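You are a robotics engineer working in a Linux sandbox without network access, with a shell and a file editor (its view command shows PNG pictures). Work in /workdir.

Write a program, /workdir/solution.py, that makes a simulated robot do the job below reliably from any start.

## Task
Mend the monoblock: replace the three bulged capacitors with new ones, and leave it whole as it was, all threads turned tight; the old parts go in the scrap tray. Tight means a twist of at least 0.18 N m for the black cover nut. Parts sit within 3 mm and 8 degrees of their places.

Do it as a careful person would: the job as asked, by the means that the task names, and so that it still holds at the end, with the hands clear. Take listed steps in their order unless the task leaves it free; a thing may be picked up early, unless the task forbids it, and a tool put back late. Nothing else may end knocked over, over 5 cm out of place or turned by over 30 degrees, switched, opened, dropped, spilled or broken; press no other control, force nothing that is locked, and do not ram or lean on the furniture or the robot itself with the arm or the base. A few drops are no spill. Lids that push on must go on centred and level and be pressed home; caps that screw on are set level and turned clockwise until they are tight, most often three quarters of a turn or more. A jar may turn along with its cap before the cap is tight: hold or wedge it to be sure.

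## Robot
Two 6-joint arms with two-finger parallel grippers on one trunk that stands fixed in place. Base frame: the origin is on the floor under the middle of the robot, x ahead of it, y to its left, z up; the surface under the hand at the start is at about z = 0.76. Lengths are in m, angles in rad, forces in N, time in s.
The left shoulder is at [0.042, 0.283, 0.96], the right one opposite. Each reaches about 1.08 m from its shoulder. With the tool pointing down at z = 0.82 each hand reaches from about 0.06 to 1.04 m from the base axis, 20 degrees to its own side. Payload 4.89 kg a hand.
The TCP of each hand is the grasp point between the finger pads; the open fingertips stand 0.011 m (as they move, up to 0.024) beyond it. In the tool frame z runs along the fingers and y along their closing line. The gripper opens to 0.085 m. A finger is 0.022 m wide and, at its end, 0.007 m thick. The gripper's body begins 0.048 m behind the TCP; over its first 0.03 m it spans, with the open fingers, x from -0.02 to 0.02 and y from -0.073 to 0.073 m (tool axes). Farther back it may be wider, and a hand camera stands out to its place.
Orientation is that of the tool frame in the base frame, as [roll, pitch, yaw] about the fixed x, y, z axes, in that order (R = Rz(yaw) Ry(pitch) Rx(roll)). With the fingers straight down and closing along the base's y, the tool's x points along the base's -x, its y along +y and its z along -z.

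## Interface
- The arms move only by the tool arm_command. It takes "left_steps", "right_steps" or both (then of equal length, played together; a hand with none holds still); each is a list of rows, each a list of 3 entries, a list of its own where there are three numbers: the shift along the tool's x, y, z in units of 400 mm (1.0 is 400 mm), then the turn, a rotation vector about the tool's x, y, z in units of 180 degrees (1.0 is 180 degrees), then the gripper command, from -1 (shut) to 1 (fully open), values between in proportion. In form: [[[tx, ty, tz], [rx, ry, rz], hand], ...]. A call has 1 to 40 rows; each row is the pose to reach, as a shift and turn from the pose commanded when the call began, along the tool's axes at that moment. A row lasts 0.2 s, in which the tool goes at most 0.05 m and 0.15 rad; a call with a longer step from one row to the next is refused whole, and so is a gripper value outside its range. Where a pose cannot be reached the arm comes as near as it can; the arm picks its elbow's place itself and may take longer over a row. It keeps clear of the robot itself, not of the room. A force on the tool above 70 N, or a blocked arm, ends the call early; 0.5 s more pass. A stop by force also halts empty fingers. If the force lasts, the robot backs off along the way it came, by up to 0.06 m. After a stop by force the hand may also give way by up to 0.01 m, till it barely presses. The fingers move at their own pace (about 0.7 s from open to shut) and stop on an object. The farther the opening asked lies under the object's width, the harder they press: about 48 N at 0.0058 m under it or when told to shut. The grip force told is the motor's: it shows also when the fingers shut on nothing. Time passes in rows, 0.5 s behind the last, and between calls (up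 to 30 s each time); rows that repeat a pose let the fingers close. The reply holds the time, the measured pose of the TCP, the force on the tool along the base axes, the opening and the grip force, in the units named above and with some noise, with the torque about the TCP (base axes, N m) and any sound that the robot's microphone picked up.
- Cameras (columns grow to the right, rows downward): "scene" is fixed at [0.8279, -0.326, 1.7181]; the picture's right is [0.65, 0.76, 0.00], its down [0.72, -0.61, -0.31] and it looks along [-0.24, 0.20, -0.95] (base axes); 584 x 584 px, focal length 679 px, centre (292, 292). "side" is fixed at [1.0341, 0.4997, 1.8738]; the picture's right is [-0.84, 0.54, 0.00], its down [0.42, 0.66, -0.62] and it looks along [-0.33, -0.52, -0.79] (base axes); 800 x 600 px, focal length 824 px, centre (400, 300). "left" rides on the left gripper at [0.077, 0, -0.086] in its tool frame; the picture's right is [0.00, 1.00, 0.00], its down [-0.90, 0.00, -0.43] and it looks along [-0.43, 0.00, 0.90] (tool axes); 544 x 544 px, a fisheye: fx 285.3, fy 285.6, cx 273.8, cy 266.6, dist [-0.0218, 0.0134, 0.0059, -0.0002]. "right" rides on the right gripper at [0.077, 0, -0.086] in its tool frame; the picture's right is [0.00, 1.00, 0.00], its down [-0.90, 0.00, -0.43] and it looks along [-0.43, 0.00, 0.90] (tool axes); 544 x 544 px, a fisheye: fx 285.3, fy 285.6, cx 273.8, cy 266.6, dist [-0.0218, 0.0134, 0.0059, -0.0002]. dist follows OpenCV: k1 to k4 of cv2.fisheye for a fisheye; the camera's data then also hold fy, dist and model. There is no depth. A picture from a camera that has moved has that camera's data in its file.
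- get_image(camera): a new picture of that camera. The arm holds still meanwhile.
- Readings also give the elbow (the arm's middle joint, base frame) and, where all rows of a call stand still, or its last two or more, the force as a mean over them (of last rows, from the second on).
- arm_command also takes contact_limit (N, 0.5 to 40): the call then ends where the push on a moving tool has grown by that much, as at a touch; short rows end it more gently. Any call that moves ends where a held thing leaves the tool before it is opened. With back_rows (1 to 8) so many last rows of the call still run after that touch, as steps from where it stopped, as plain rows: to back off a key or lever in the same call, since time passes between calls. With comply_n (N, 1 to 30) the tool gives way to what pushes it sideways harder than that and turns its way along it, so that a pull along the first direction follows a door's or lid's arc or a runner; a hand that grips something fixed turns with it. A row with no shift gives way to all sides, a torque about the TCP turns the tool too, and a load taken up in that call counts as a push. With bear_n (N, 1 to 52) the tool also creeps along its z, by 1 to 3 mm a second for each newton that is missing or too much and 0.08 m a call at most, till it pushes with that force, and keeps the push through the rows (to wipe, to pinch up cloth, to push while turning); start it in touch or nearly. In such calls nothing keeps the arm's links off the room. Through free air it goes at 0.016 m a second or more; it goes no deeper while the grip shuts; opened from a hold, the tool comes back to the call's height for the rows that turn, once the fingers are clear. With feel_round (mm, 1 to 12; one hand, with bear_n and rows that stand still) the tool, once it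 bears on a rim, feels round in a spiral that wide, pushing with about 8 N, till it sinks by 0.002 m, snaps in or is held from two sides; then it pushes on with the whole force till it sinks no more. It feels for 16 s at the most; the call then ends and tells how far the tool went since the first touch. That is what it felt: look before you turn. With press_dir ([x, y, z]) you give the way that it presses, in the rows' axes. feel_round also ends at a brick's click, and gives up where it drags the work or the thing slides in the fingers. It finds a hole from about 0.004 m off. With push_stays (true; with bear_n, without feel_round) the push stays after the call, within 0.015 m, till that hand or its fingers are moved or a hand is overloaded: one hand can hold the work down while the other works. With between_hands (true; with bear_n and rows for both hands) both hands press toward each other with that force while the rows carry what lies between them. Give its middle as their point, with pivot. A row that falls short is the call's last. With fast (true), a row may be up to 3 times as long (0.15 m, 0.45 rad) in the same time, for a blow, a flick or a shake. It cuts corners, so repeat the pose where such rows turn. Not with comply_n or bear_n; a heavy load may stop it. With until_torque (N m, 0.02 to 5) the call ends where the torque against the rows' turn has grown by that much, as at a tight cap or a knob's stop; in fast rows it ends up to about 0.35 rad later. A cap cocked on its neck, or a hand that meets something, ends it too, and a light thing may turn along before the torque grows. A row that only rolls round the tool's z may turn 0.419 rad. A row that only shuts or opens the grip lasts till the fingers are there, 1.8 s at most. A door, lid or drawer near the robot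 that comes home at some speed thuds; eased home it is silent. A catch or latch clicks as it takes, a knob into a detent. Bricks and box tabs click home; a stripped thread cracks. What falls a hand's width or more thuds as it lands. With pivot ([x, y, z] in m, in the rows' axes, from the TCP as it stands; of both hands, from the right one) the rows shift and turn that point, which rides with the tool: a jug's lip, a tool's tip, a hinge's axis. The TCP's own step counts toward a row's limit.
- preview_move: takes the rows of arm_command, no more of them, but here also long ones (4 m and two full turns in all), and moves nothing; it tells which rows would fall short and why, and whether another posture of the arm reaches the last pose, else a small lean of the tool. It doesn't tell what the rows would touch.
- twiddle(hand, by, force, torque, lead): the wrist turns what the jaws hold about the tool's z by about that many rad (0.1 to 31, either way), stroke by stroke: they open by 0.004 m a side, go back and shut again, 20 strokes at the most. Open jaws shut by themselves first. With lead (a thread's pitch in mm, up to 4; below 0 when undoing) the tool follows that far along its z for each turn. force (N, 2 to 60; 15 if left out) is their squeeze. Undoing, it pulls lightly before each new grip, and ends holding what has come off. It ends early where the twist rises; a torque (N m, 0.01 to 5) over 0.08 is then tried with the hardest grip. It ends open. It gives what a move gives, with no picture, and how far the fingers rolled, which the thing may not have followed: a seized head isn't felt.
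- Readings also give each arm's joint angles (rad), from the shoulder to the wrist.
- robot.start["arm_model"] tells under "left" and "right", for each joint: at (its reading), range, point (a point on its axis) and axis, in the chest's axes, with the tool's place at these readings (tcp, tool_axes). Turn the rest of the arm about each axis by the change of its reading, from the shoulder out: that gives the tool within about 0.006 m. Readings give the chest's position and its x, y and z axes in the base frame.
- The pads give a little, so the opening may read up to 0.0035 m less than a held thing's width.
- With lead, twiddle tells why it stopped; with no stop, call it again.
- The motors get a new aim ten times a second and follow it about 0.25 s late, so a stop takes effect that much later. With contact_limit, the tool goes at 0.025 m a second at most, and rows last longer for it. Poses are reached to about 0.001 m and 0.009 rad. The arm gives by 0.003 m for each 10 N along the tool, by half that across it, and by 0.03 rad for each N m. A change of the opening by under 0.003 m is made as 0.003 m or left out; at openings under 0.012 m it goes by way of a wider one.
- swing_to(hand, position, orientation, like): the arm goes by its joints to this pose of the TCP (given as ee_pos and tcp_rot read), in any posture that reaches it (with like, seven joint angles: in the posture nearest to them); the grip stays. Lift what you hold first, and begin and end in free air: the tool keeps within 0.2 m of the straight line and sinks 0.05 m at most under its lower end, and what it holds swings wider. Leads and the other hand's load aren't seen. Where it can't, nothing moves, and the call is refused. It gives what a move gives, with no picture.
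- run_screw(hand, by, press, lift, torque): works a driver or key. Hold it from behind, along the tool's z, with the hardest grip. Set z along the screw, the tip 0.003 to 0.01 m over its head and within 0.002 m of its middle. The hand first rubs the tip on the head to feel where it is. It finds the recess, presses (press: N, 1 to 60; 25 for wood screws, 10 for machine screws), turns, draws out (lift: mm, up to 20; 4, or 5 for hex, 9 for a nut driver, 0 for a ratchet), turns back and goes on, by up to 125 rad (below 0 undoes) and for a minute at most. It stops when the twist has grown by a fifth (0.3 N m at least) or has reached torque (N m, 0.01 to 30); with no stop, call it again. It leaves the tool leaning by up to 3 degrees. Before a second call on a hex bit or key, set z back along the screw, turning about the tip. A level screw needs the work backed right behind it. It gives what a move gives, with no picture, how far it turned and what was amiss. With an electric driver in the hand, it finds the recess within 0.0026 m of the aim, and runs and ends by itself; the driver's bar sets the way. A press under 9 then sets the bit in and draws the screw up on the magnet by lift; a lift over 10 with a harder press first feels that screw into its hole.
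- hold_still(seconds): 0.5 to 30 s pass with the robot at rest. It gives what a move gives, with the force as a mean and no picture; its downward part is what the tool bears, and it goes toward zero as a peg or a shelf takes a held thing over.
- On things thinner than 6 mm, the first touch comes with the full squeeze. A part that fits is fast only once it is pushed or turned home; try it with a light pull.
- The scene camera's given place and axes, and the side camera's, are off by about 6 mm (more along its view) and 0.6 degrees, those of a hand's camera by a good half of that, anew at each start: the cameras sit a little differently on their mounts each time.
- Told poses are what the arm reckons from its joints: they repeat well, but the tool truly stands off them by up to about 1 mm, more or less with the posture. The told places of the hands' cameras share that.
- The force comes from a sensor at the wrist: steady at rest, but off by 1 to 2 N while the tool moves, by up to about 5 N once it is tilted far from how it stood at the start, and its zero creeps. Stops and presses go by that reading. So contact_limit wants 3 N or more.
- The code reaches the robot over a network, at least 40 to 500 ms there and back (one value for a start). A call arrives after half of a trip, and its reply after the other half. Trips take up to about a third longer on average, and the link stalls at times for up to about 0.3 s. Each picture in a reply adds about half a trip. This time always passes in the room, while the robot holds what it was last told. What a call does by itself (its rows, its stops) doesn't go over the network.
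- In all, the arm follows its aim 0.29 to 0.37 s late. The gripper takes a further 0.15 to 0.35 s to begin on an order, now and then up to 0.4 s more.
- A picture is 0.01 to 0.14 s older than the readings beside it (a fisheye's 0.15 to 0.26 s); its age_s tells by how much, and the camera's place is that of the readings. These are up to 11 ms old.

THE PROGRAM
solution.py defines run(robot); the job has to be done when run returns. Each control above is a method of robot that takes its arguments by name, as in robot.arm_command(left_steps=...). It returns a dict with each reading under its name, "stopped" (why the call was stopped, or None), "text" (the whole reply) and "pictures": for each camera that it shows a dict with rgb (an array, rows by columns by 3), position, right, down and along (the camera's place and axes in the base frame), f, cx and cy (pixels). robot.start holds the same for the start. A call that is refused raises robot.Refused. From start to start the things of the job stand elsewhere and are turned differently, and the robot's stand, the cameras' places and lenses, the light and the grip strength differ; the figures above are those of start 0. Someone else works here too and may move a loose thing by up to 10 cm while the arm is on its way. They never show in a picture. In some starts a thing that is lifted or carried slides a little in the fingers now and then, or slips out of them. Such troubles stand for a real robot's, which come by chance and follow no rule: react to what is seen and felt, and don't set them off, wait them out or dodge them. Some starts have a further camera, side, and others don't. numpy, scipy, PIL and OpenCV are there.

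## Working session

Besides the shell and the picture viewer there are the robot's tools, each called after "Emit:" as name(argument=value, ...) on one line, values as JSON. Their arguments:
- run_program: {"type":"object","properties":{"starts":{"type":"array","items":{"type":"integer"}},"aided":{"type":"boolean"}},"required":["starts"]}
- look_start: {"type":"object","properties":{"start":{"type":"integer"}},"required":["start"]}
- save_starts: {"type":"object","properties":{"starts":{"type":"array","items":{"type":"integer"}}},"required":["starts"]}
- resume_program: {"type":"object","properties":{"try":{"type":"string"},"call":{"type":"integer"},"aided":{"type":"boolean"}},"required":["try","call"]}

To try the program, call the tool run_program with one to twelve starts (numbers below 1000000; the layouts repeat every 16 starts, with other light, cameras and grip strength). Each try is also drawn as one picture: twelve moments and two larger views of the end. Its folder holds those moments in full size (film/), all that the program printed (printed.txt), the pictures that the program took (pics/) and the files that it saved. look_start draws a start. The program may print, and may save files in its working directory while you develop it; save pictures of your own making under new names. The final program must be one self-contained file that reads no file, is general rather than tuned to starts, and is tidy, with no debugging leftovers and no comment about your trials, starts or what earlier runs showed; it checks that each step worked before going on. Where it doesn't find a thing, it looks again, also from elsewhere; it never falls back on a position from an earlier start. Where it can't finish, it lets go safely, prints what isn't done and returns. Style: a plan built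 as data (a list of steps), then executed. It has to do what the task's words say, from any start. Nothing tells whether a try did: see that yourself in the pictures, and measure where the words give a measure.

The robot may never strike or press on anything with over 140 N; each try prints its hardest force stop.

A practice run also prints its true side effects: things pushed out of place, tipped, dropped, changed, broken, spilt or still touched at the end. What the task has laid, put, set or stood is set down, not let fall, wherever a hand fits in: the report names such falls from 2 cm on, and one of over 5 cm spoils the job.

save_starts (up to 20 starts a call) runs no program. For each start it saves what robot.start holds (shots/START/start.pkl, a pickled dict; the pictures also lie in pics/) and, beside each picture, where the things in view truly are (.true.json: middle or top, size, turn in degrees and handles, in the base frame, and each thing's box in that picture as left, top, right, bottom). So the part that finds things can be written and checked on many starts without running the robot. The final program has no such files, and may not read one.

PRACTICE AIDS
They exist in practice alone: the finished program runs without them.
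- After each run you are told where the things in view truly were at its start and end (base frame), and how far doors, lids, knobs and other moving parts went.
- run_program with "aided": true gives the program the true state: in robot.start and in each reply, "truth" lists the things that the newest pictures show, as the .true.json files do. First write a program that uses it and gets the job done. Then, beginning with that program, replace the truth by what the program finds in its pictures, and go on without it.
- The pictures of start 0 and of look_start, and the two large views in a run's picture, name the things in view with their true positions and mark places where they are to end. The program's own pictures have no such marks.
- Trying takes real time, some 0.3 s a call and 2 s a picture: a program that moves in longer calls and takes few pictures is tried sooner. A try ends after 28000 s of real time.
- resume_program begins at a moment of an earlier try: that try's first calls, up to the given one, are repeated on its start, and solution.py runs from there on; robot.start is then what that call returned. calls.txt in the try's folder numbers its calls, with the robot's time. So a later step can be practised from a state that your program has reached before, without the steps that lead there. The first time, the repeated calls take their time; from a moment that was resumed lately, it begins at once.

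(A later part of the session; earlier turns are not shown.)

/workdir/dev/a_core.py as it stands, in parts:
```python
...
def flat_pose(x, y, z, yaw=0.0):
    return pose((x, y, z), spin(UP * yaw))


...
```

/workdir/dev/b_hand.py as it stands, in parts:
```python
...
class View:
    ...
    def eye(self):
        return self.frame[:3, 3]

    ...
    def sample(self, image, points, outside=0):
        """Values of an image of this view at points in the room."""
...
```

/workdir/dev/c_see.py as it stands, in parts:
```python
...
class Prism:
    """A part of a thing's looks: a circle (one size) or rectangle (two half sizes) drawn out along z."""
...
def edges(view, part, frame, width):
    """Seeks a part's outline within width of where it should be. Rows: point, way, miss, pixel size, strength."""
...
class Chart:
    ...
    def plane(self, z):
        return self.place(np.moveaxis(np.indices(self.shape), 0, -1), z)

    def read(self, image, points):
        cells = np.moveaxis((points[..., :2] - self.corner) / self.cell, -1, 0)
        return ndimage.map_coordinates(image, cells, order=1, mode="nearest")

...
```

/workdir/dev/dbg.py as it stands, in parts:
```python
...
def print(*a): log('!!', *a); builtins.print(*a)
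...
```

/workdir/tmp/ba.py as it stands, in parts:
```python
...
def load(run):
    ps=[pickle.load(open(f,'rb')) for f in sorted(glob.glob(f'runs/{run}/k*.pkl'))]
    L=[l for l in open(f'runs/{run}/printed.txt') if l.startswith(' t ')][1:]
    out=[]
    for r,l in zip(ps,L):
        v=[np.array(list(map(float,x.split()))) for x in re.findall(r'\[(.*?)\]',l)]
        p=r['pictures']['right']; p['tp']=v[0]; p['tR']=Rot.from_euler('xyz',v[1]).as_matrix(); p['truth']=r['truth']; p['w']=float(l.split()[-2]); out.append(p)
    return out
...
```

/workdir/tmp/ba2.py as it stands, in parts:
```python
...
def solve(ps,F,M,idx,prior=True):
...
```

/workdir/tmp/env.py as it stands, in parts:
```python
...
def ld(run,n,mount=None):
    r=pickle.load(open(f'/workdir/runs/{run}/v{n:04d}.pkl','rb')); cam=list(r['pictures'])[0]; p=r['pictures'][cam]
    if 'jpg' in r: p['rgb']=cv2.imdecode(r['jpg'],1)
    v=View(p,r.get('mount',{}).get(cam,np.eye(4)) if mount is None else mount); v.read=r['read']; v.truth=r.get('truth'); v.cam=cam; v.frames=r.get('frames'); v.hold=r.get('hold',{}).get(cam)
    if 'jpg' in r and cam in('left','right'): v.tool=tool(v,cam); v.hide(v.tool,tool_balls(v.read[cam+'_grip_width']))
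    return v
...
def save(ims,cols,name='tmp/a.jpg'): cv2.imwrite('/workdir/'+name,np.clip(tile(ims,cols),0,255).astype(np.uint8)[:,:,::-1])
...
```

Emit:
resume_program(try="014_start0", call=666)

```text
start 0: the program ran to its end; ended at 1139 s after 57 calls; force stops 0; side effects: none; picture: runs/016_start0/film.png
truly, at the start (base frame, m): finned cover middle [0.738, -0.01, 0.835], turned -90.0 degrees; new capacitor middle [0.645, -0.253, 0.784], turned 47.0 degrees; new capacitor middle [0.845, -0.19, 0.778], turned -49.0 degrees; new capacitor middle [0.646, -0.162, 0.784], turned 46.0 degrees; black cover nut middle [0.738, 0.073, 0.855], turned -90.0 degrees; black cover nut middle [0.738, -0.093, 0.855], turned -90.0 degrees; scrap tray top [0.723, -0.342, 0.776], turned -90.0 degrees; scrap tray middle [0.723, -0.342, 0.784], turned -90.0 degrees; monoblock chassis middle [0.738, -0.007, 0.813], turned -90.0 degrees; teal job board middle [0.708, -0.03, 0.772], turned -90.0 degrees; cross screwdriver middle [0.94, 0.19, 0.775], turned -6.0 degrees; flat screwdriver middle [0.95, 0.135, 0.775], turned 5.0 degrees; sponge middle [0.9, -0.32, 0.776]; steel parts dish middle [0.92, 0.37, 0.781], turned -90.0 degrees; pliers middle [0.94, 0.042, 0.768], turned -10.0 degrees; insulating tape middle [0.89, -0.05, 0.769], turned -90.0 degrees
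truly, at the end (base frame, m): finned cover middle [0.739, -0.01, 0.835], turned -90.0 degrees; new capacitor middle [0.645, -0.253, 0.785], turned 47.0 degrees; new capacitor middle [0.845, -0.19, 0.778], turned -49.0 degrees; new capacitor middle [0.646, -0.161, 0.785], turned 46.0 degrees; black cover nut middle [0.738, 0.073, 0.855], turned -47.0 degrees; black cover nut middle [0.879, -0.11, 0.767], turned 34.0 degrees; scrap tray top [0.723, -0.342, 0.776], turned -90.0 degrees; monoblock chassis middle [0.738, -0.007, 0.813], turned -90.0 degrees; teal job board middle [0.708, -0.03, 0.772], turned -90.0 degrees; pliers middle [0.94, 0.042, 0.768], turned -10.0 degrees; insulating tape middle [0.89, -0.05, 0.769], turned -90.0 degrees; flat screwdriver middle [0.95, 0.135, 0.775], turned 5.0 degrees; cross screwdriver middle [0.94, 0.19, 0.775], turned -6.0 degrees; block battery middle [0.87, -0.152, 0.768], turned -80.0 degrees; insulating tape middle [0.97, -0.06, 0.769], turned -90.0 degrees; block battery middle [0.929, -0.172, 0.768], turned -110.0 degrees
a 1.766 1.770 0.02 0.9 0.0236
s 1.714 1.720 0.02 1.2 0.0236
s 1.669 1.670 0.01 1.8 0.0236
s 1.616 1.620 0.02 1.4 0.0236
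s 1.565 1.570 0.02 1.6 0.0236
s 1.518 1.520 -0.01 0.7 0.0236
s 1.473 1.470 0.02 1.1 0.0236
s 1.421 1.420 0.02 0.8 0.0236
s 1.370 1.370 0.02 0.6 0.0236
s 1.323 1.320 0.09 0.6 0.0236
s 1.271 1.270 0.07 0.3 0.0232
s 1.227 1.220 0.07 1.1 0.0232
s 1.176 1.170 0.1 0.8 0.0232
s 1.122 1.120 0.14 0.8 0.0232
s 1.080 1.070 0.17 0.4 0.0232
s 1.032 1.020 0.2 0.6 0.0232
s 0.982 0.970 0.27 1.1 0.0232
s 0.930 0.920 0.26 1.7 0.0232
s 0.883 0.870 0.28 0.4 0.0232
s 0.834 0.820 0.27 1.2 0.0236
s 0.786 0.770 0.35 0.9 0.0236
s 0.731 0.720 0.31 0.6 0.0236
s 0.683 0.670 0.38 1.2 0.0236
open 0.674 0.670 0.01 0.5 0.0335
back 1.673 1.670 0.01 0.6 0.0335
shut 1.675 1.670 0.03 0.9 0.0239
t 1.649 1.640 0.27 0.8 0.0239
t 1.620 1.610 0.24 0.7 0.0239
t 1.590 1.580 0.2 1.3 0.0239
t 1.557 1.550 0.16 0.8 0.0239
t 1.522 1.520 0.16 0.7 0.0239
t 1.499 1.490 0.1 0.4 0.0236
t 1.464 1.460 0.07 0.7 0.0236
t 1.438 1.430 0.02 0.6 0.0236
t 1.401 1.400 0.08 1.4 0.0236
t 1.377 1.370 0.08 1.3 0.0232
t 1.346 1.340 0.23 0.5 0.0232
t 1.318 1.310 0.29 0.9 0.0232
open 1.309 1.310 0.01 0.9 0.0332
shut 1.309 1.310 0.06 1.3 0.0232
u 1.337 1.340 -0.21 0.5 0.0232
u 1.367 1.370 -0.25 1.0 0.0232
u 1.395 1.400 -0.3 0.4 0.0232
u 1.421 1.430 -0.29 1.3 0.0236
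u 1.449 1.460 -0.26 0.8 0.0236
u 1.484 1.490 -0.25 0.6 0.0236
u 1.513 1.520 -0.26 1.1 0.0236
u 1.541 1.550 -0.22 0.8 0.0236
u 1.573 1.580 -0.23 1.0 0.0236
u 1.604 1.610 -0.22 1.4 0.0236
u 1.635 1.640 -0.15 1.0 0.0236
u 1.667 1.670 -0.15 1.2 0.0236
u 1.700 1.700 -0.08 1.0 0.0236
u 1.728 1.730 -0.12 1.5 0.0236
open 1.737 1.730 0.02 0.7 0.0332
t: 1138.7
left_ee_pos: [0.7383, 0.0727, 0.8766]
left_tcp_rot: [3.14, 0.0, -1.55]
left_force: [-1.1, -0.4, 0.5]
left_mean force: [-1.17, -0.37, 0.37]
left_ft_torque: [0.09, -0.16, 0.01]
left_grip_width: 0.0353
left_grip_force: 0.0
left_joint angles: [0.297, 0.749, 0.0, 1.222, 1.969, 1.569, 1.888]
left_elbow: [0.3351, 0.3291, 1.2711]
right_ee_pos: [0.4994, -0.4509, 1.05]
right_tcp_rot: [3.14, 0.005, 3.14]
right_force: [0.5, -0.6, -0.1]
right_mean force: [0.72, -0.43, -0.23]
right_ft_torque: [0.07,
```

View /workdir/tmp/a.jpg

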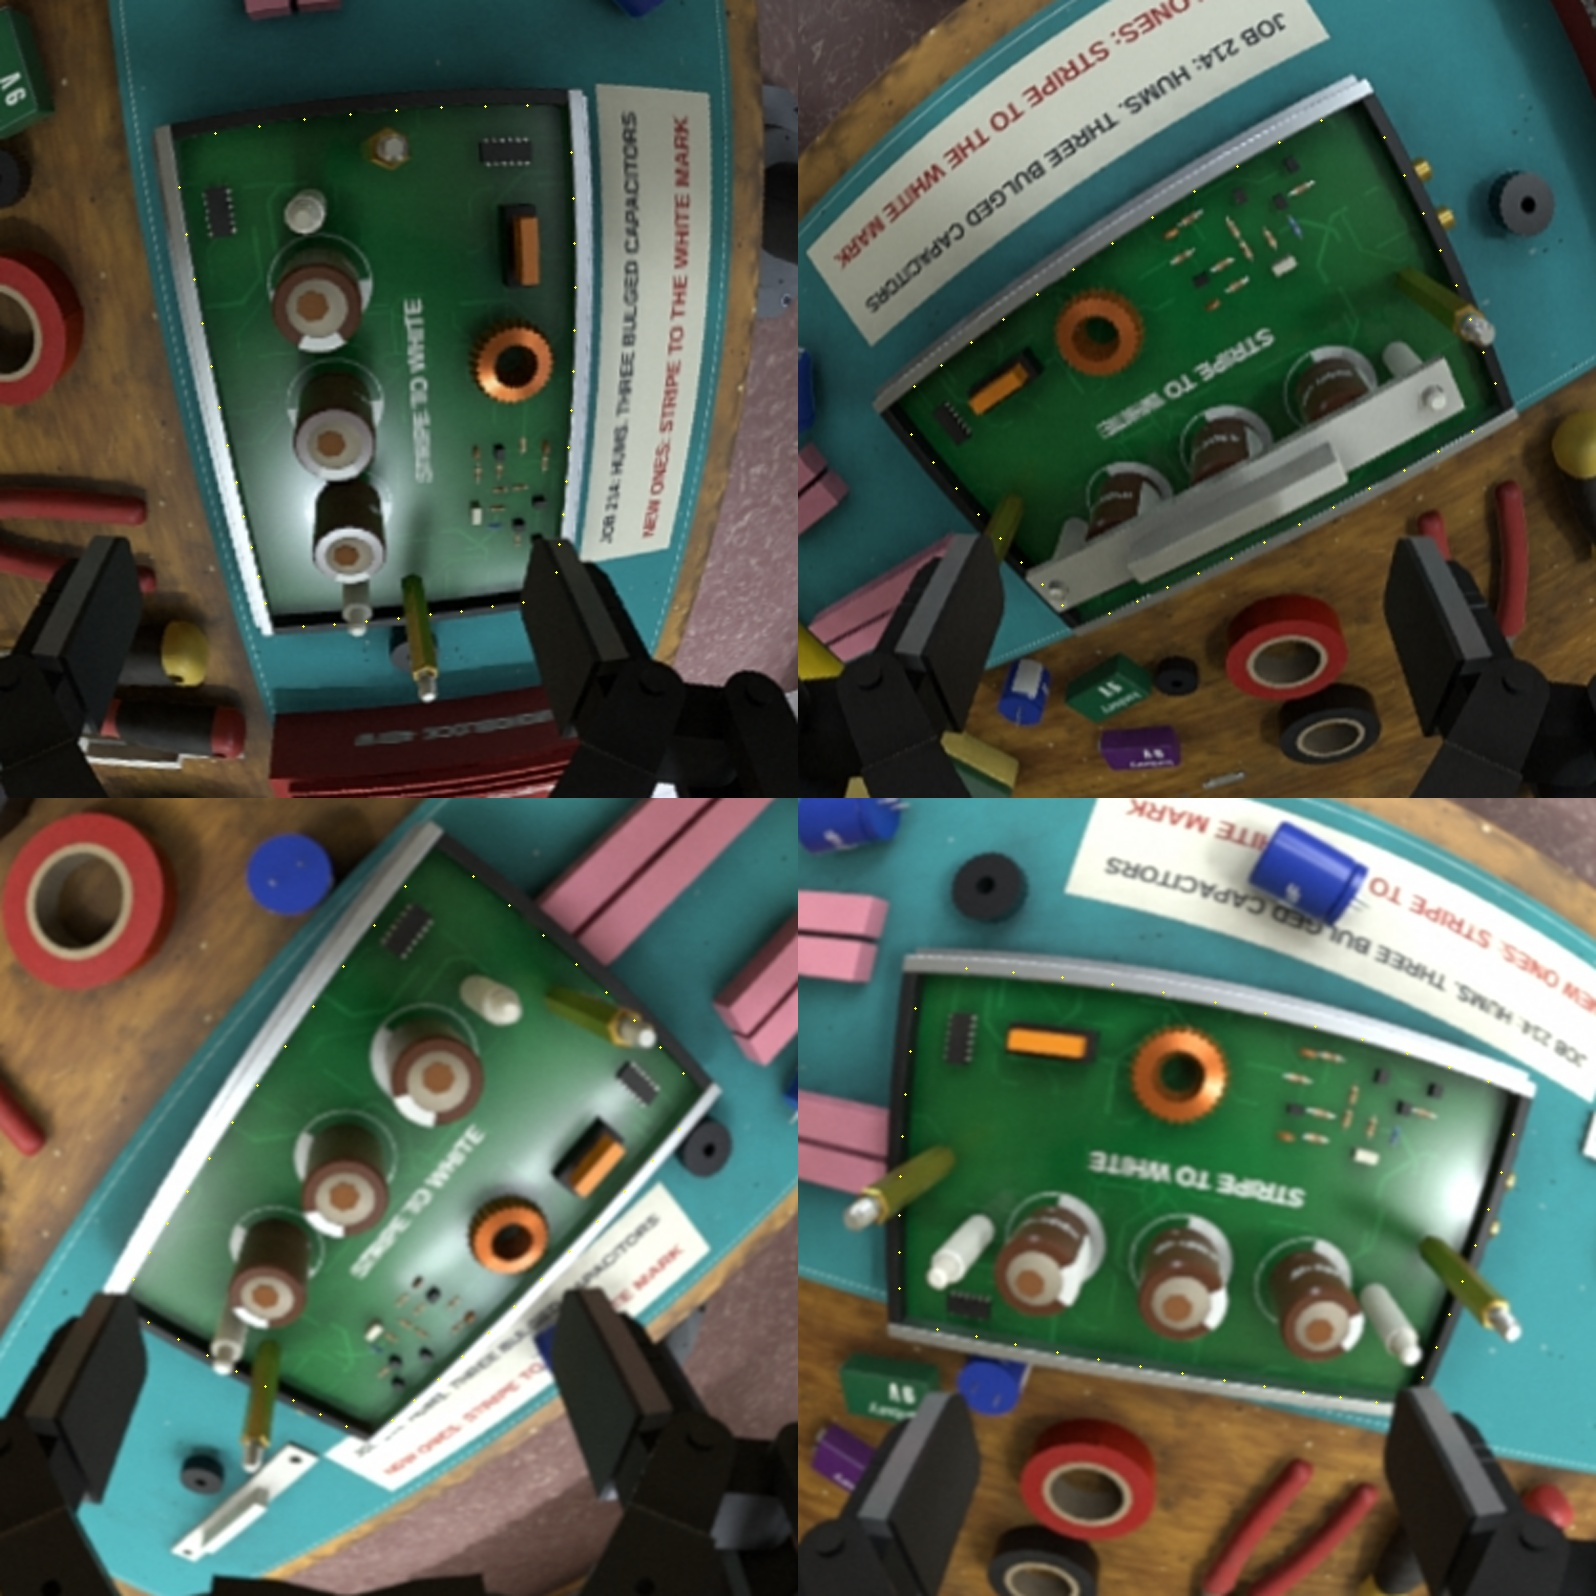

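```bash
cd /workdir; cat >> tmp/env.py <<'E'
def state(run,k):
    import io
    class U(pickle.Unpickler):
        def persistent_load(self,i): return LINK if i=='link' else globals()[i]
    n,job=U(open(f'/workdir/runs/{run}/state{k:02d}.pkl','rb')).load()
    for v in job.views: v.rgb=cv2.imdecode(v.rgb,1).astype(np.float32)
    return job
class LINK: last={}
def mapim(room,views):
    ch=room.chart; pl=ch.plane(room.bench)
    st=np.array([np.where(v.sample(v.usable,pl)[...,None]>0,v.sample(v.rgb,pl),np.nan) for v in views]); im=np.nan_to_num(np.nanmedian(st,0)).astype(np.uint8)
    im=cv2.resize(im,None,fx=2.5,fy=2.5)
    for (z,d),c in zip(room.bare+room.clutter,[(0,255,255),(255,255,255),(255,0,0),(255,0,255),(0,0,255)]):
        cs=cv2.findContours((cv2.resize(d,None,fx=2.5,fy=2.5)>0).astype(np.uint8),cv2.RETR_LIST,cv2.CHAIN_APPROX_NONE)[0]; cv2.drawContours(im,cs,-1,c,1)
    return im[::-1,::-1]
E
cat > tmp/t1.py <<'E'
exec(open('tmp/env.py').read())
import warnings; warnings.simplefilter('ignore')
ims=[]
for r in ('014_start0','014_start11'):
    j=state(r,3); ims.append(mapim(j.room,j.views))
save(ims,1)
E
python3 tmp/t1.py
```

```text
(no output)
```

View /workdir/tmp/a.jpg

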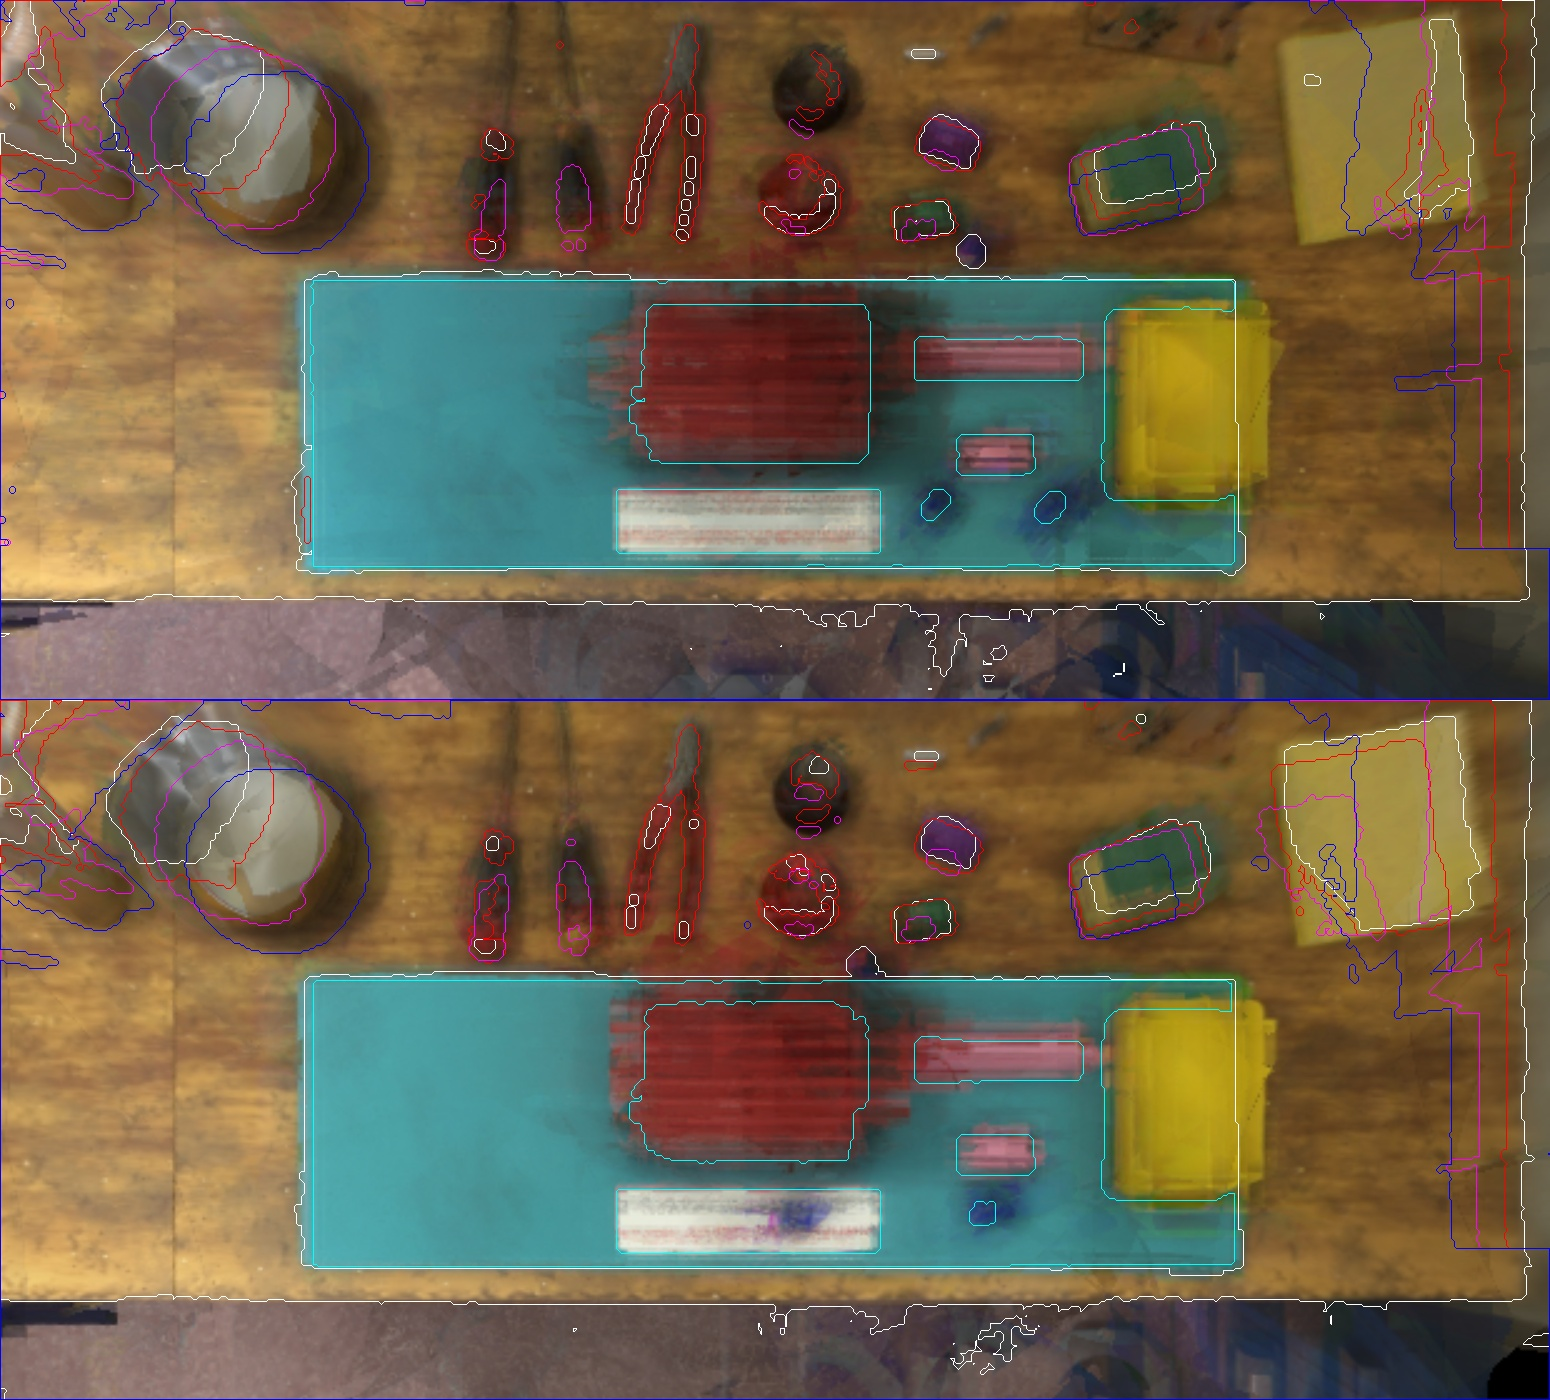

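```bash
cd /workdir; cat > tmp/t1.py <<'E'
exec(open('tmp/env.py').read())
def only(p,axis,sign=0):
    k=np.abs(p.normals[:,axis])>0.9 if not sign else p.normals[:,axis]*sign>0.9
    p.points,p.normals=p.points[k],p.normals[k]; return p
sets=[('014_start0',(215,217,219),flat_pose(0.738,-0.01,0.772)),('014_start0',(248,250,252),flat_pose(0.738,-0.01,0.772)),('014_start0',(279,281,283),flat_pose(0.738,-0.01,0.772)),('014_start0',(285,287,289),flat_pose(0.738,-0.01,0.772)),
 ('014_start11',(348,350,352),flat_pose(0.8905,-0.1447,0.772,0.105)),('014_start11',(378,380,382),flat_pose(0.8905,-0.1447,0.772,0.105))]
V=[[ld(r,n) for n in ns] for r,ns,f in sets]
print([t for t in V[-1][0].truth if 'chassis' in t['name']])
parts={'long':only(Prism('green',(0.060,0.095),0.03,count=80),0),'short':only(Prism('black',(0.06,0.1),0.03,0.03,count=80),1),'shortfoot':only(Prism('black',(0.06,0.1),0.0,0.03,count=80),1),
 'ring':Prism('green',0.0165,CIRCUIT,x=ROW,y=0.042,hole=True),'ring0':Prism('green',0.0165,CIRCUIT,x=ROW,y=0,hole=True),'ring2':Prism('green',0.0165,CIRCUIT,x=ROW,y=-0.042,hole=True),
 'tor':Prism('brown',0.014,CIRCUIT+0.003,CIRCUIT+0.008,x=-0.04,y=0.0)}
for name,p in parts.items():
    print(name)
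    for vs,(r,ns,f) in zip(V,sets):
        rows=np.vstack([edges(v,p,f,0.004) for v in vs]); k=rows[:,8]>0.4
        if k.sum()<5: print('   -'); continue
        R=rows[k]; A=np.c_[R[:,3:6],np.hypot(R[:,3],R[:,4])*p.sign]; w=np.ones(len(R))
        for _ in range(8):
            x=np.linalg.solve((A.T*w)@A+np.eye(4)*0.05,A.T@(w*R[:,6])); w=1/(1+((R[:,6]-A@x)/0.0005)**2)
        print('   n%d/%d'%(k.sum(),len(k)),'dxyz,dr',(1000*x).round(1),'inl %.2f'%w.mean())
E
python3 tmp/t1.py
```

```text
[{'name': 'monoblock chassis', 'centre': [0.89, -0.143, 0.813], 'size': [0.207, 0.13, 0.083], 'yaw': -84.0, 'tilt': 0, 'foot_top_z': [0.772, 0.855]}]
long
   n142/143 dxyz,dr [-0.5  0.  -0.   0.2] inl 0.86
   n144/144 dxyz,dr [-0.2  0.   0.2  0. ] inl 0.87
   n149/150 dxyz,dr [-0.3  0.   0.1  0.1] inl 0.87
   n149/150 dxyz,dr [-0.2  0.   0.1  0. ] inl 0.72
   n142/148 dxyz,dr [ 0.2 -0.  -0.2 -0.1] inl 0.66
   n132/146 dxyz,dr [ 0.3 -0.   0.  -0.1] inl 0.70
short
   n75/80 dxyz,dr [-0.  -0.6 -0.3  0.3] inl 0.82
   n80/83 dxyz,dr [-0.  -0.7 -0.1  0.1] inl 0.82
   n81/84 dxyz,dr [-0.  -0.8 -0.   0.1] inl 0.84
   n87/90 dxyz,dr [-0.  -0.9 -0.4  0.2] inl 0.90
   n79/86 dxyz,dr [-0.  -1.   0.1 -0.2] inl 0.74
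   n72/82 dxyz,dr [-0.  -1.2 -0.1 -0. ] inl 0.69
shortfoot
   n75/80 dxyz,dr [-0.  -0.6 -0.3  0.3] inl 0.82
   n80/83 dxyz,dr [-0.  -0.7 -0.1  0.1] inl 0.82
   n81/84 dxyz,dr [-0.  -0.8 -0.   0.1] inl 0.84
   n87/90 dxyz,dr [-0.  -0.9 -0.4  0.2] inl 0.90
   n79/86 dxyz,dr [-0.  -1.   0.1 -0.2] inl 0.74
   n72/82 dxyz,dr [-0.  -1.2 -0.1 -0. ] inl 0.69
ring
   n45/120 dxyz,dr [-0.3 -0.9 -0.2  0.5] inl 0.79
   n64/120 dxyz,dr [-0.2 -1.   0.5  0.5] inl 0.64
   n49/120 dxyz,dr [ 0.2  0.2 -2.2 -0.7] inl 0.50
   n49/120 dxyz,dr [-0.6 -1.3  3.1  1. ] inl 0.67
   n99/120 dxyz,dr [ 0.  -0.9  3.1  0.2] inl 0.43
   n65/120 dxyz,dr [ 0.2  0.2  2.8 -0.1] inl 0.41
ring0
   n56/120 dxyz,dr [-0.3 -1.  -0.1  0.5] inl 0.76
   n80/120 dxyz,dr [-0.  -1.1  0.2  0.5] inl 0.70
   n54/120 dxyz,dr [-0.2 -1.2  1.   0.6] inl 0.65
   n70/120 dxyz,dr [-0.2 -1.1  1.1  0.6] inl 0.59
   n91/120 dxyz,dr [ 0.4 -1.2  0.7  0.6] inl 0.70
   n77/120 dxyz,dr [ 0.4 -1.1  0.6  0.5] inl 0.49
ring2
   n68/120 dxyz,dr [-0.2 -0.8  0.9  0.6] inl 0.64
   n100/120 dxyz,dr [ 0.1 -1.1  0.6  0.5] inl 0.65
   n63/120 dxyz,dr [-0.  -1.2  0.8  0.5] inl 0.67
   n71/120 dxyz,dr [-0.1 -1.1  1.   0.5] inl 0.59
   n95/120 dxyz,dr [ 0.5 -1.   1.5  0.6] inl 0.48
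   n75/120 dxyz,dr [ 0.5 -1.1  0.6  0.5] inl 0.57
tor
   n48/122 dxyz,dr [ 0.7 -4.8  0.1 -2.4] inl 0.23
   n48/120 dxyz,dr [-0.8  2.5 -2.1 -0.8] inl 0.30
   n48/120 dxyz,dr [0.  2.4 0.4 0.3] inl 0.12
   n42/120 dxyz,dr [-1.4  4.5  1.5  0.8] inl 0.30
   n40/120 dxyz,dr [-1.2  3.  -2.3  0.4] inl 0.24
   n38/120 dxyz,dr [-0.3  3.2 -0.1  0.4] inl 0.21
```

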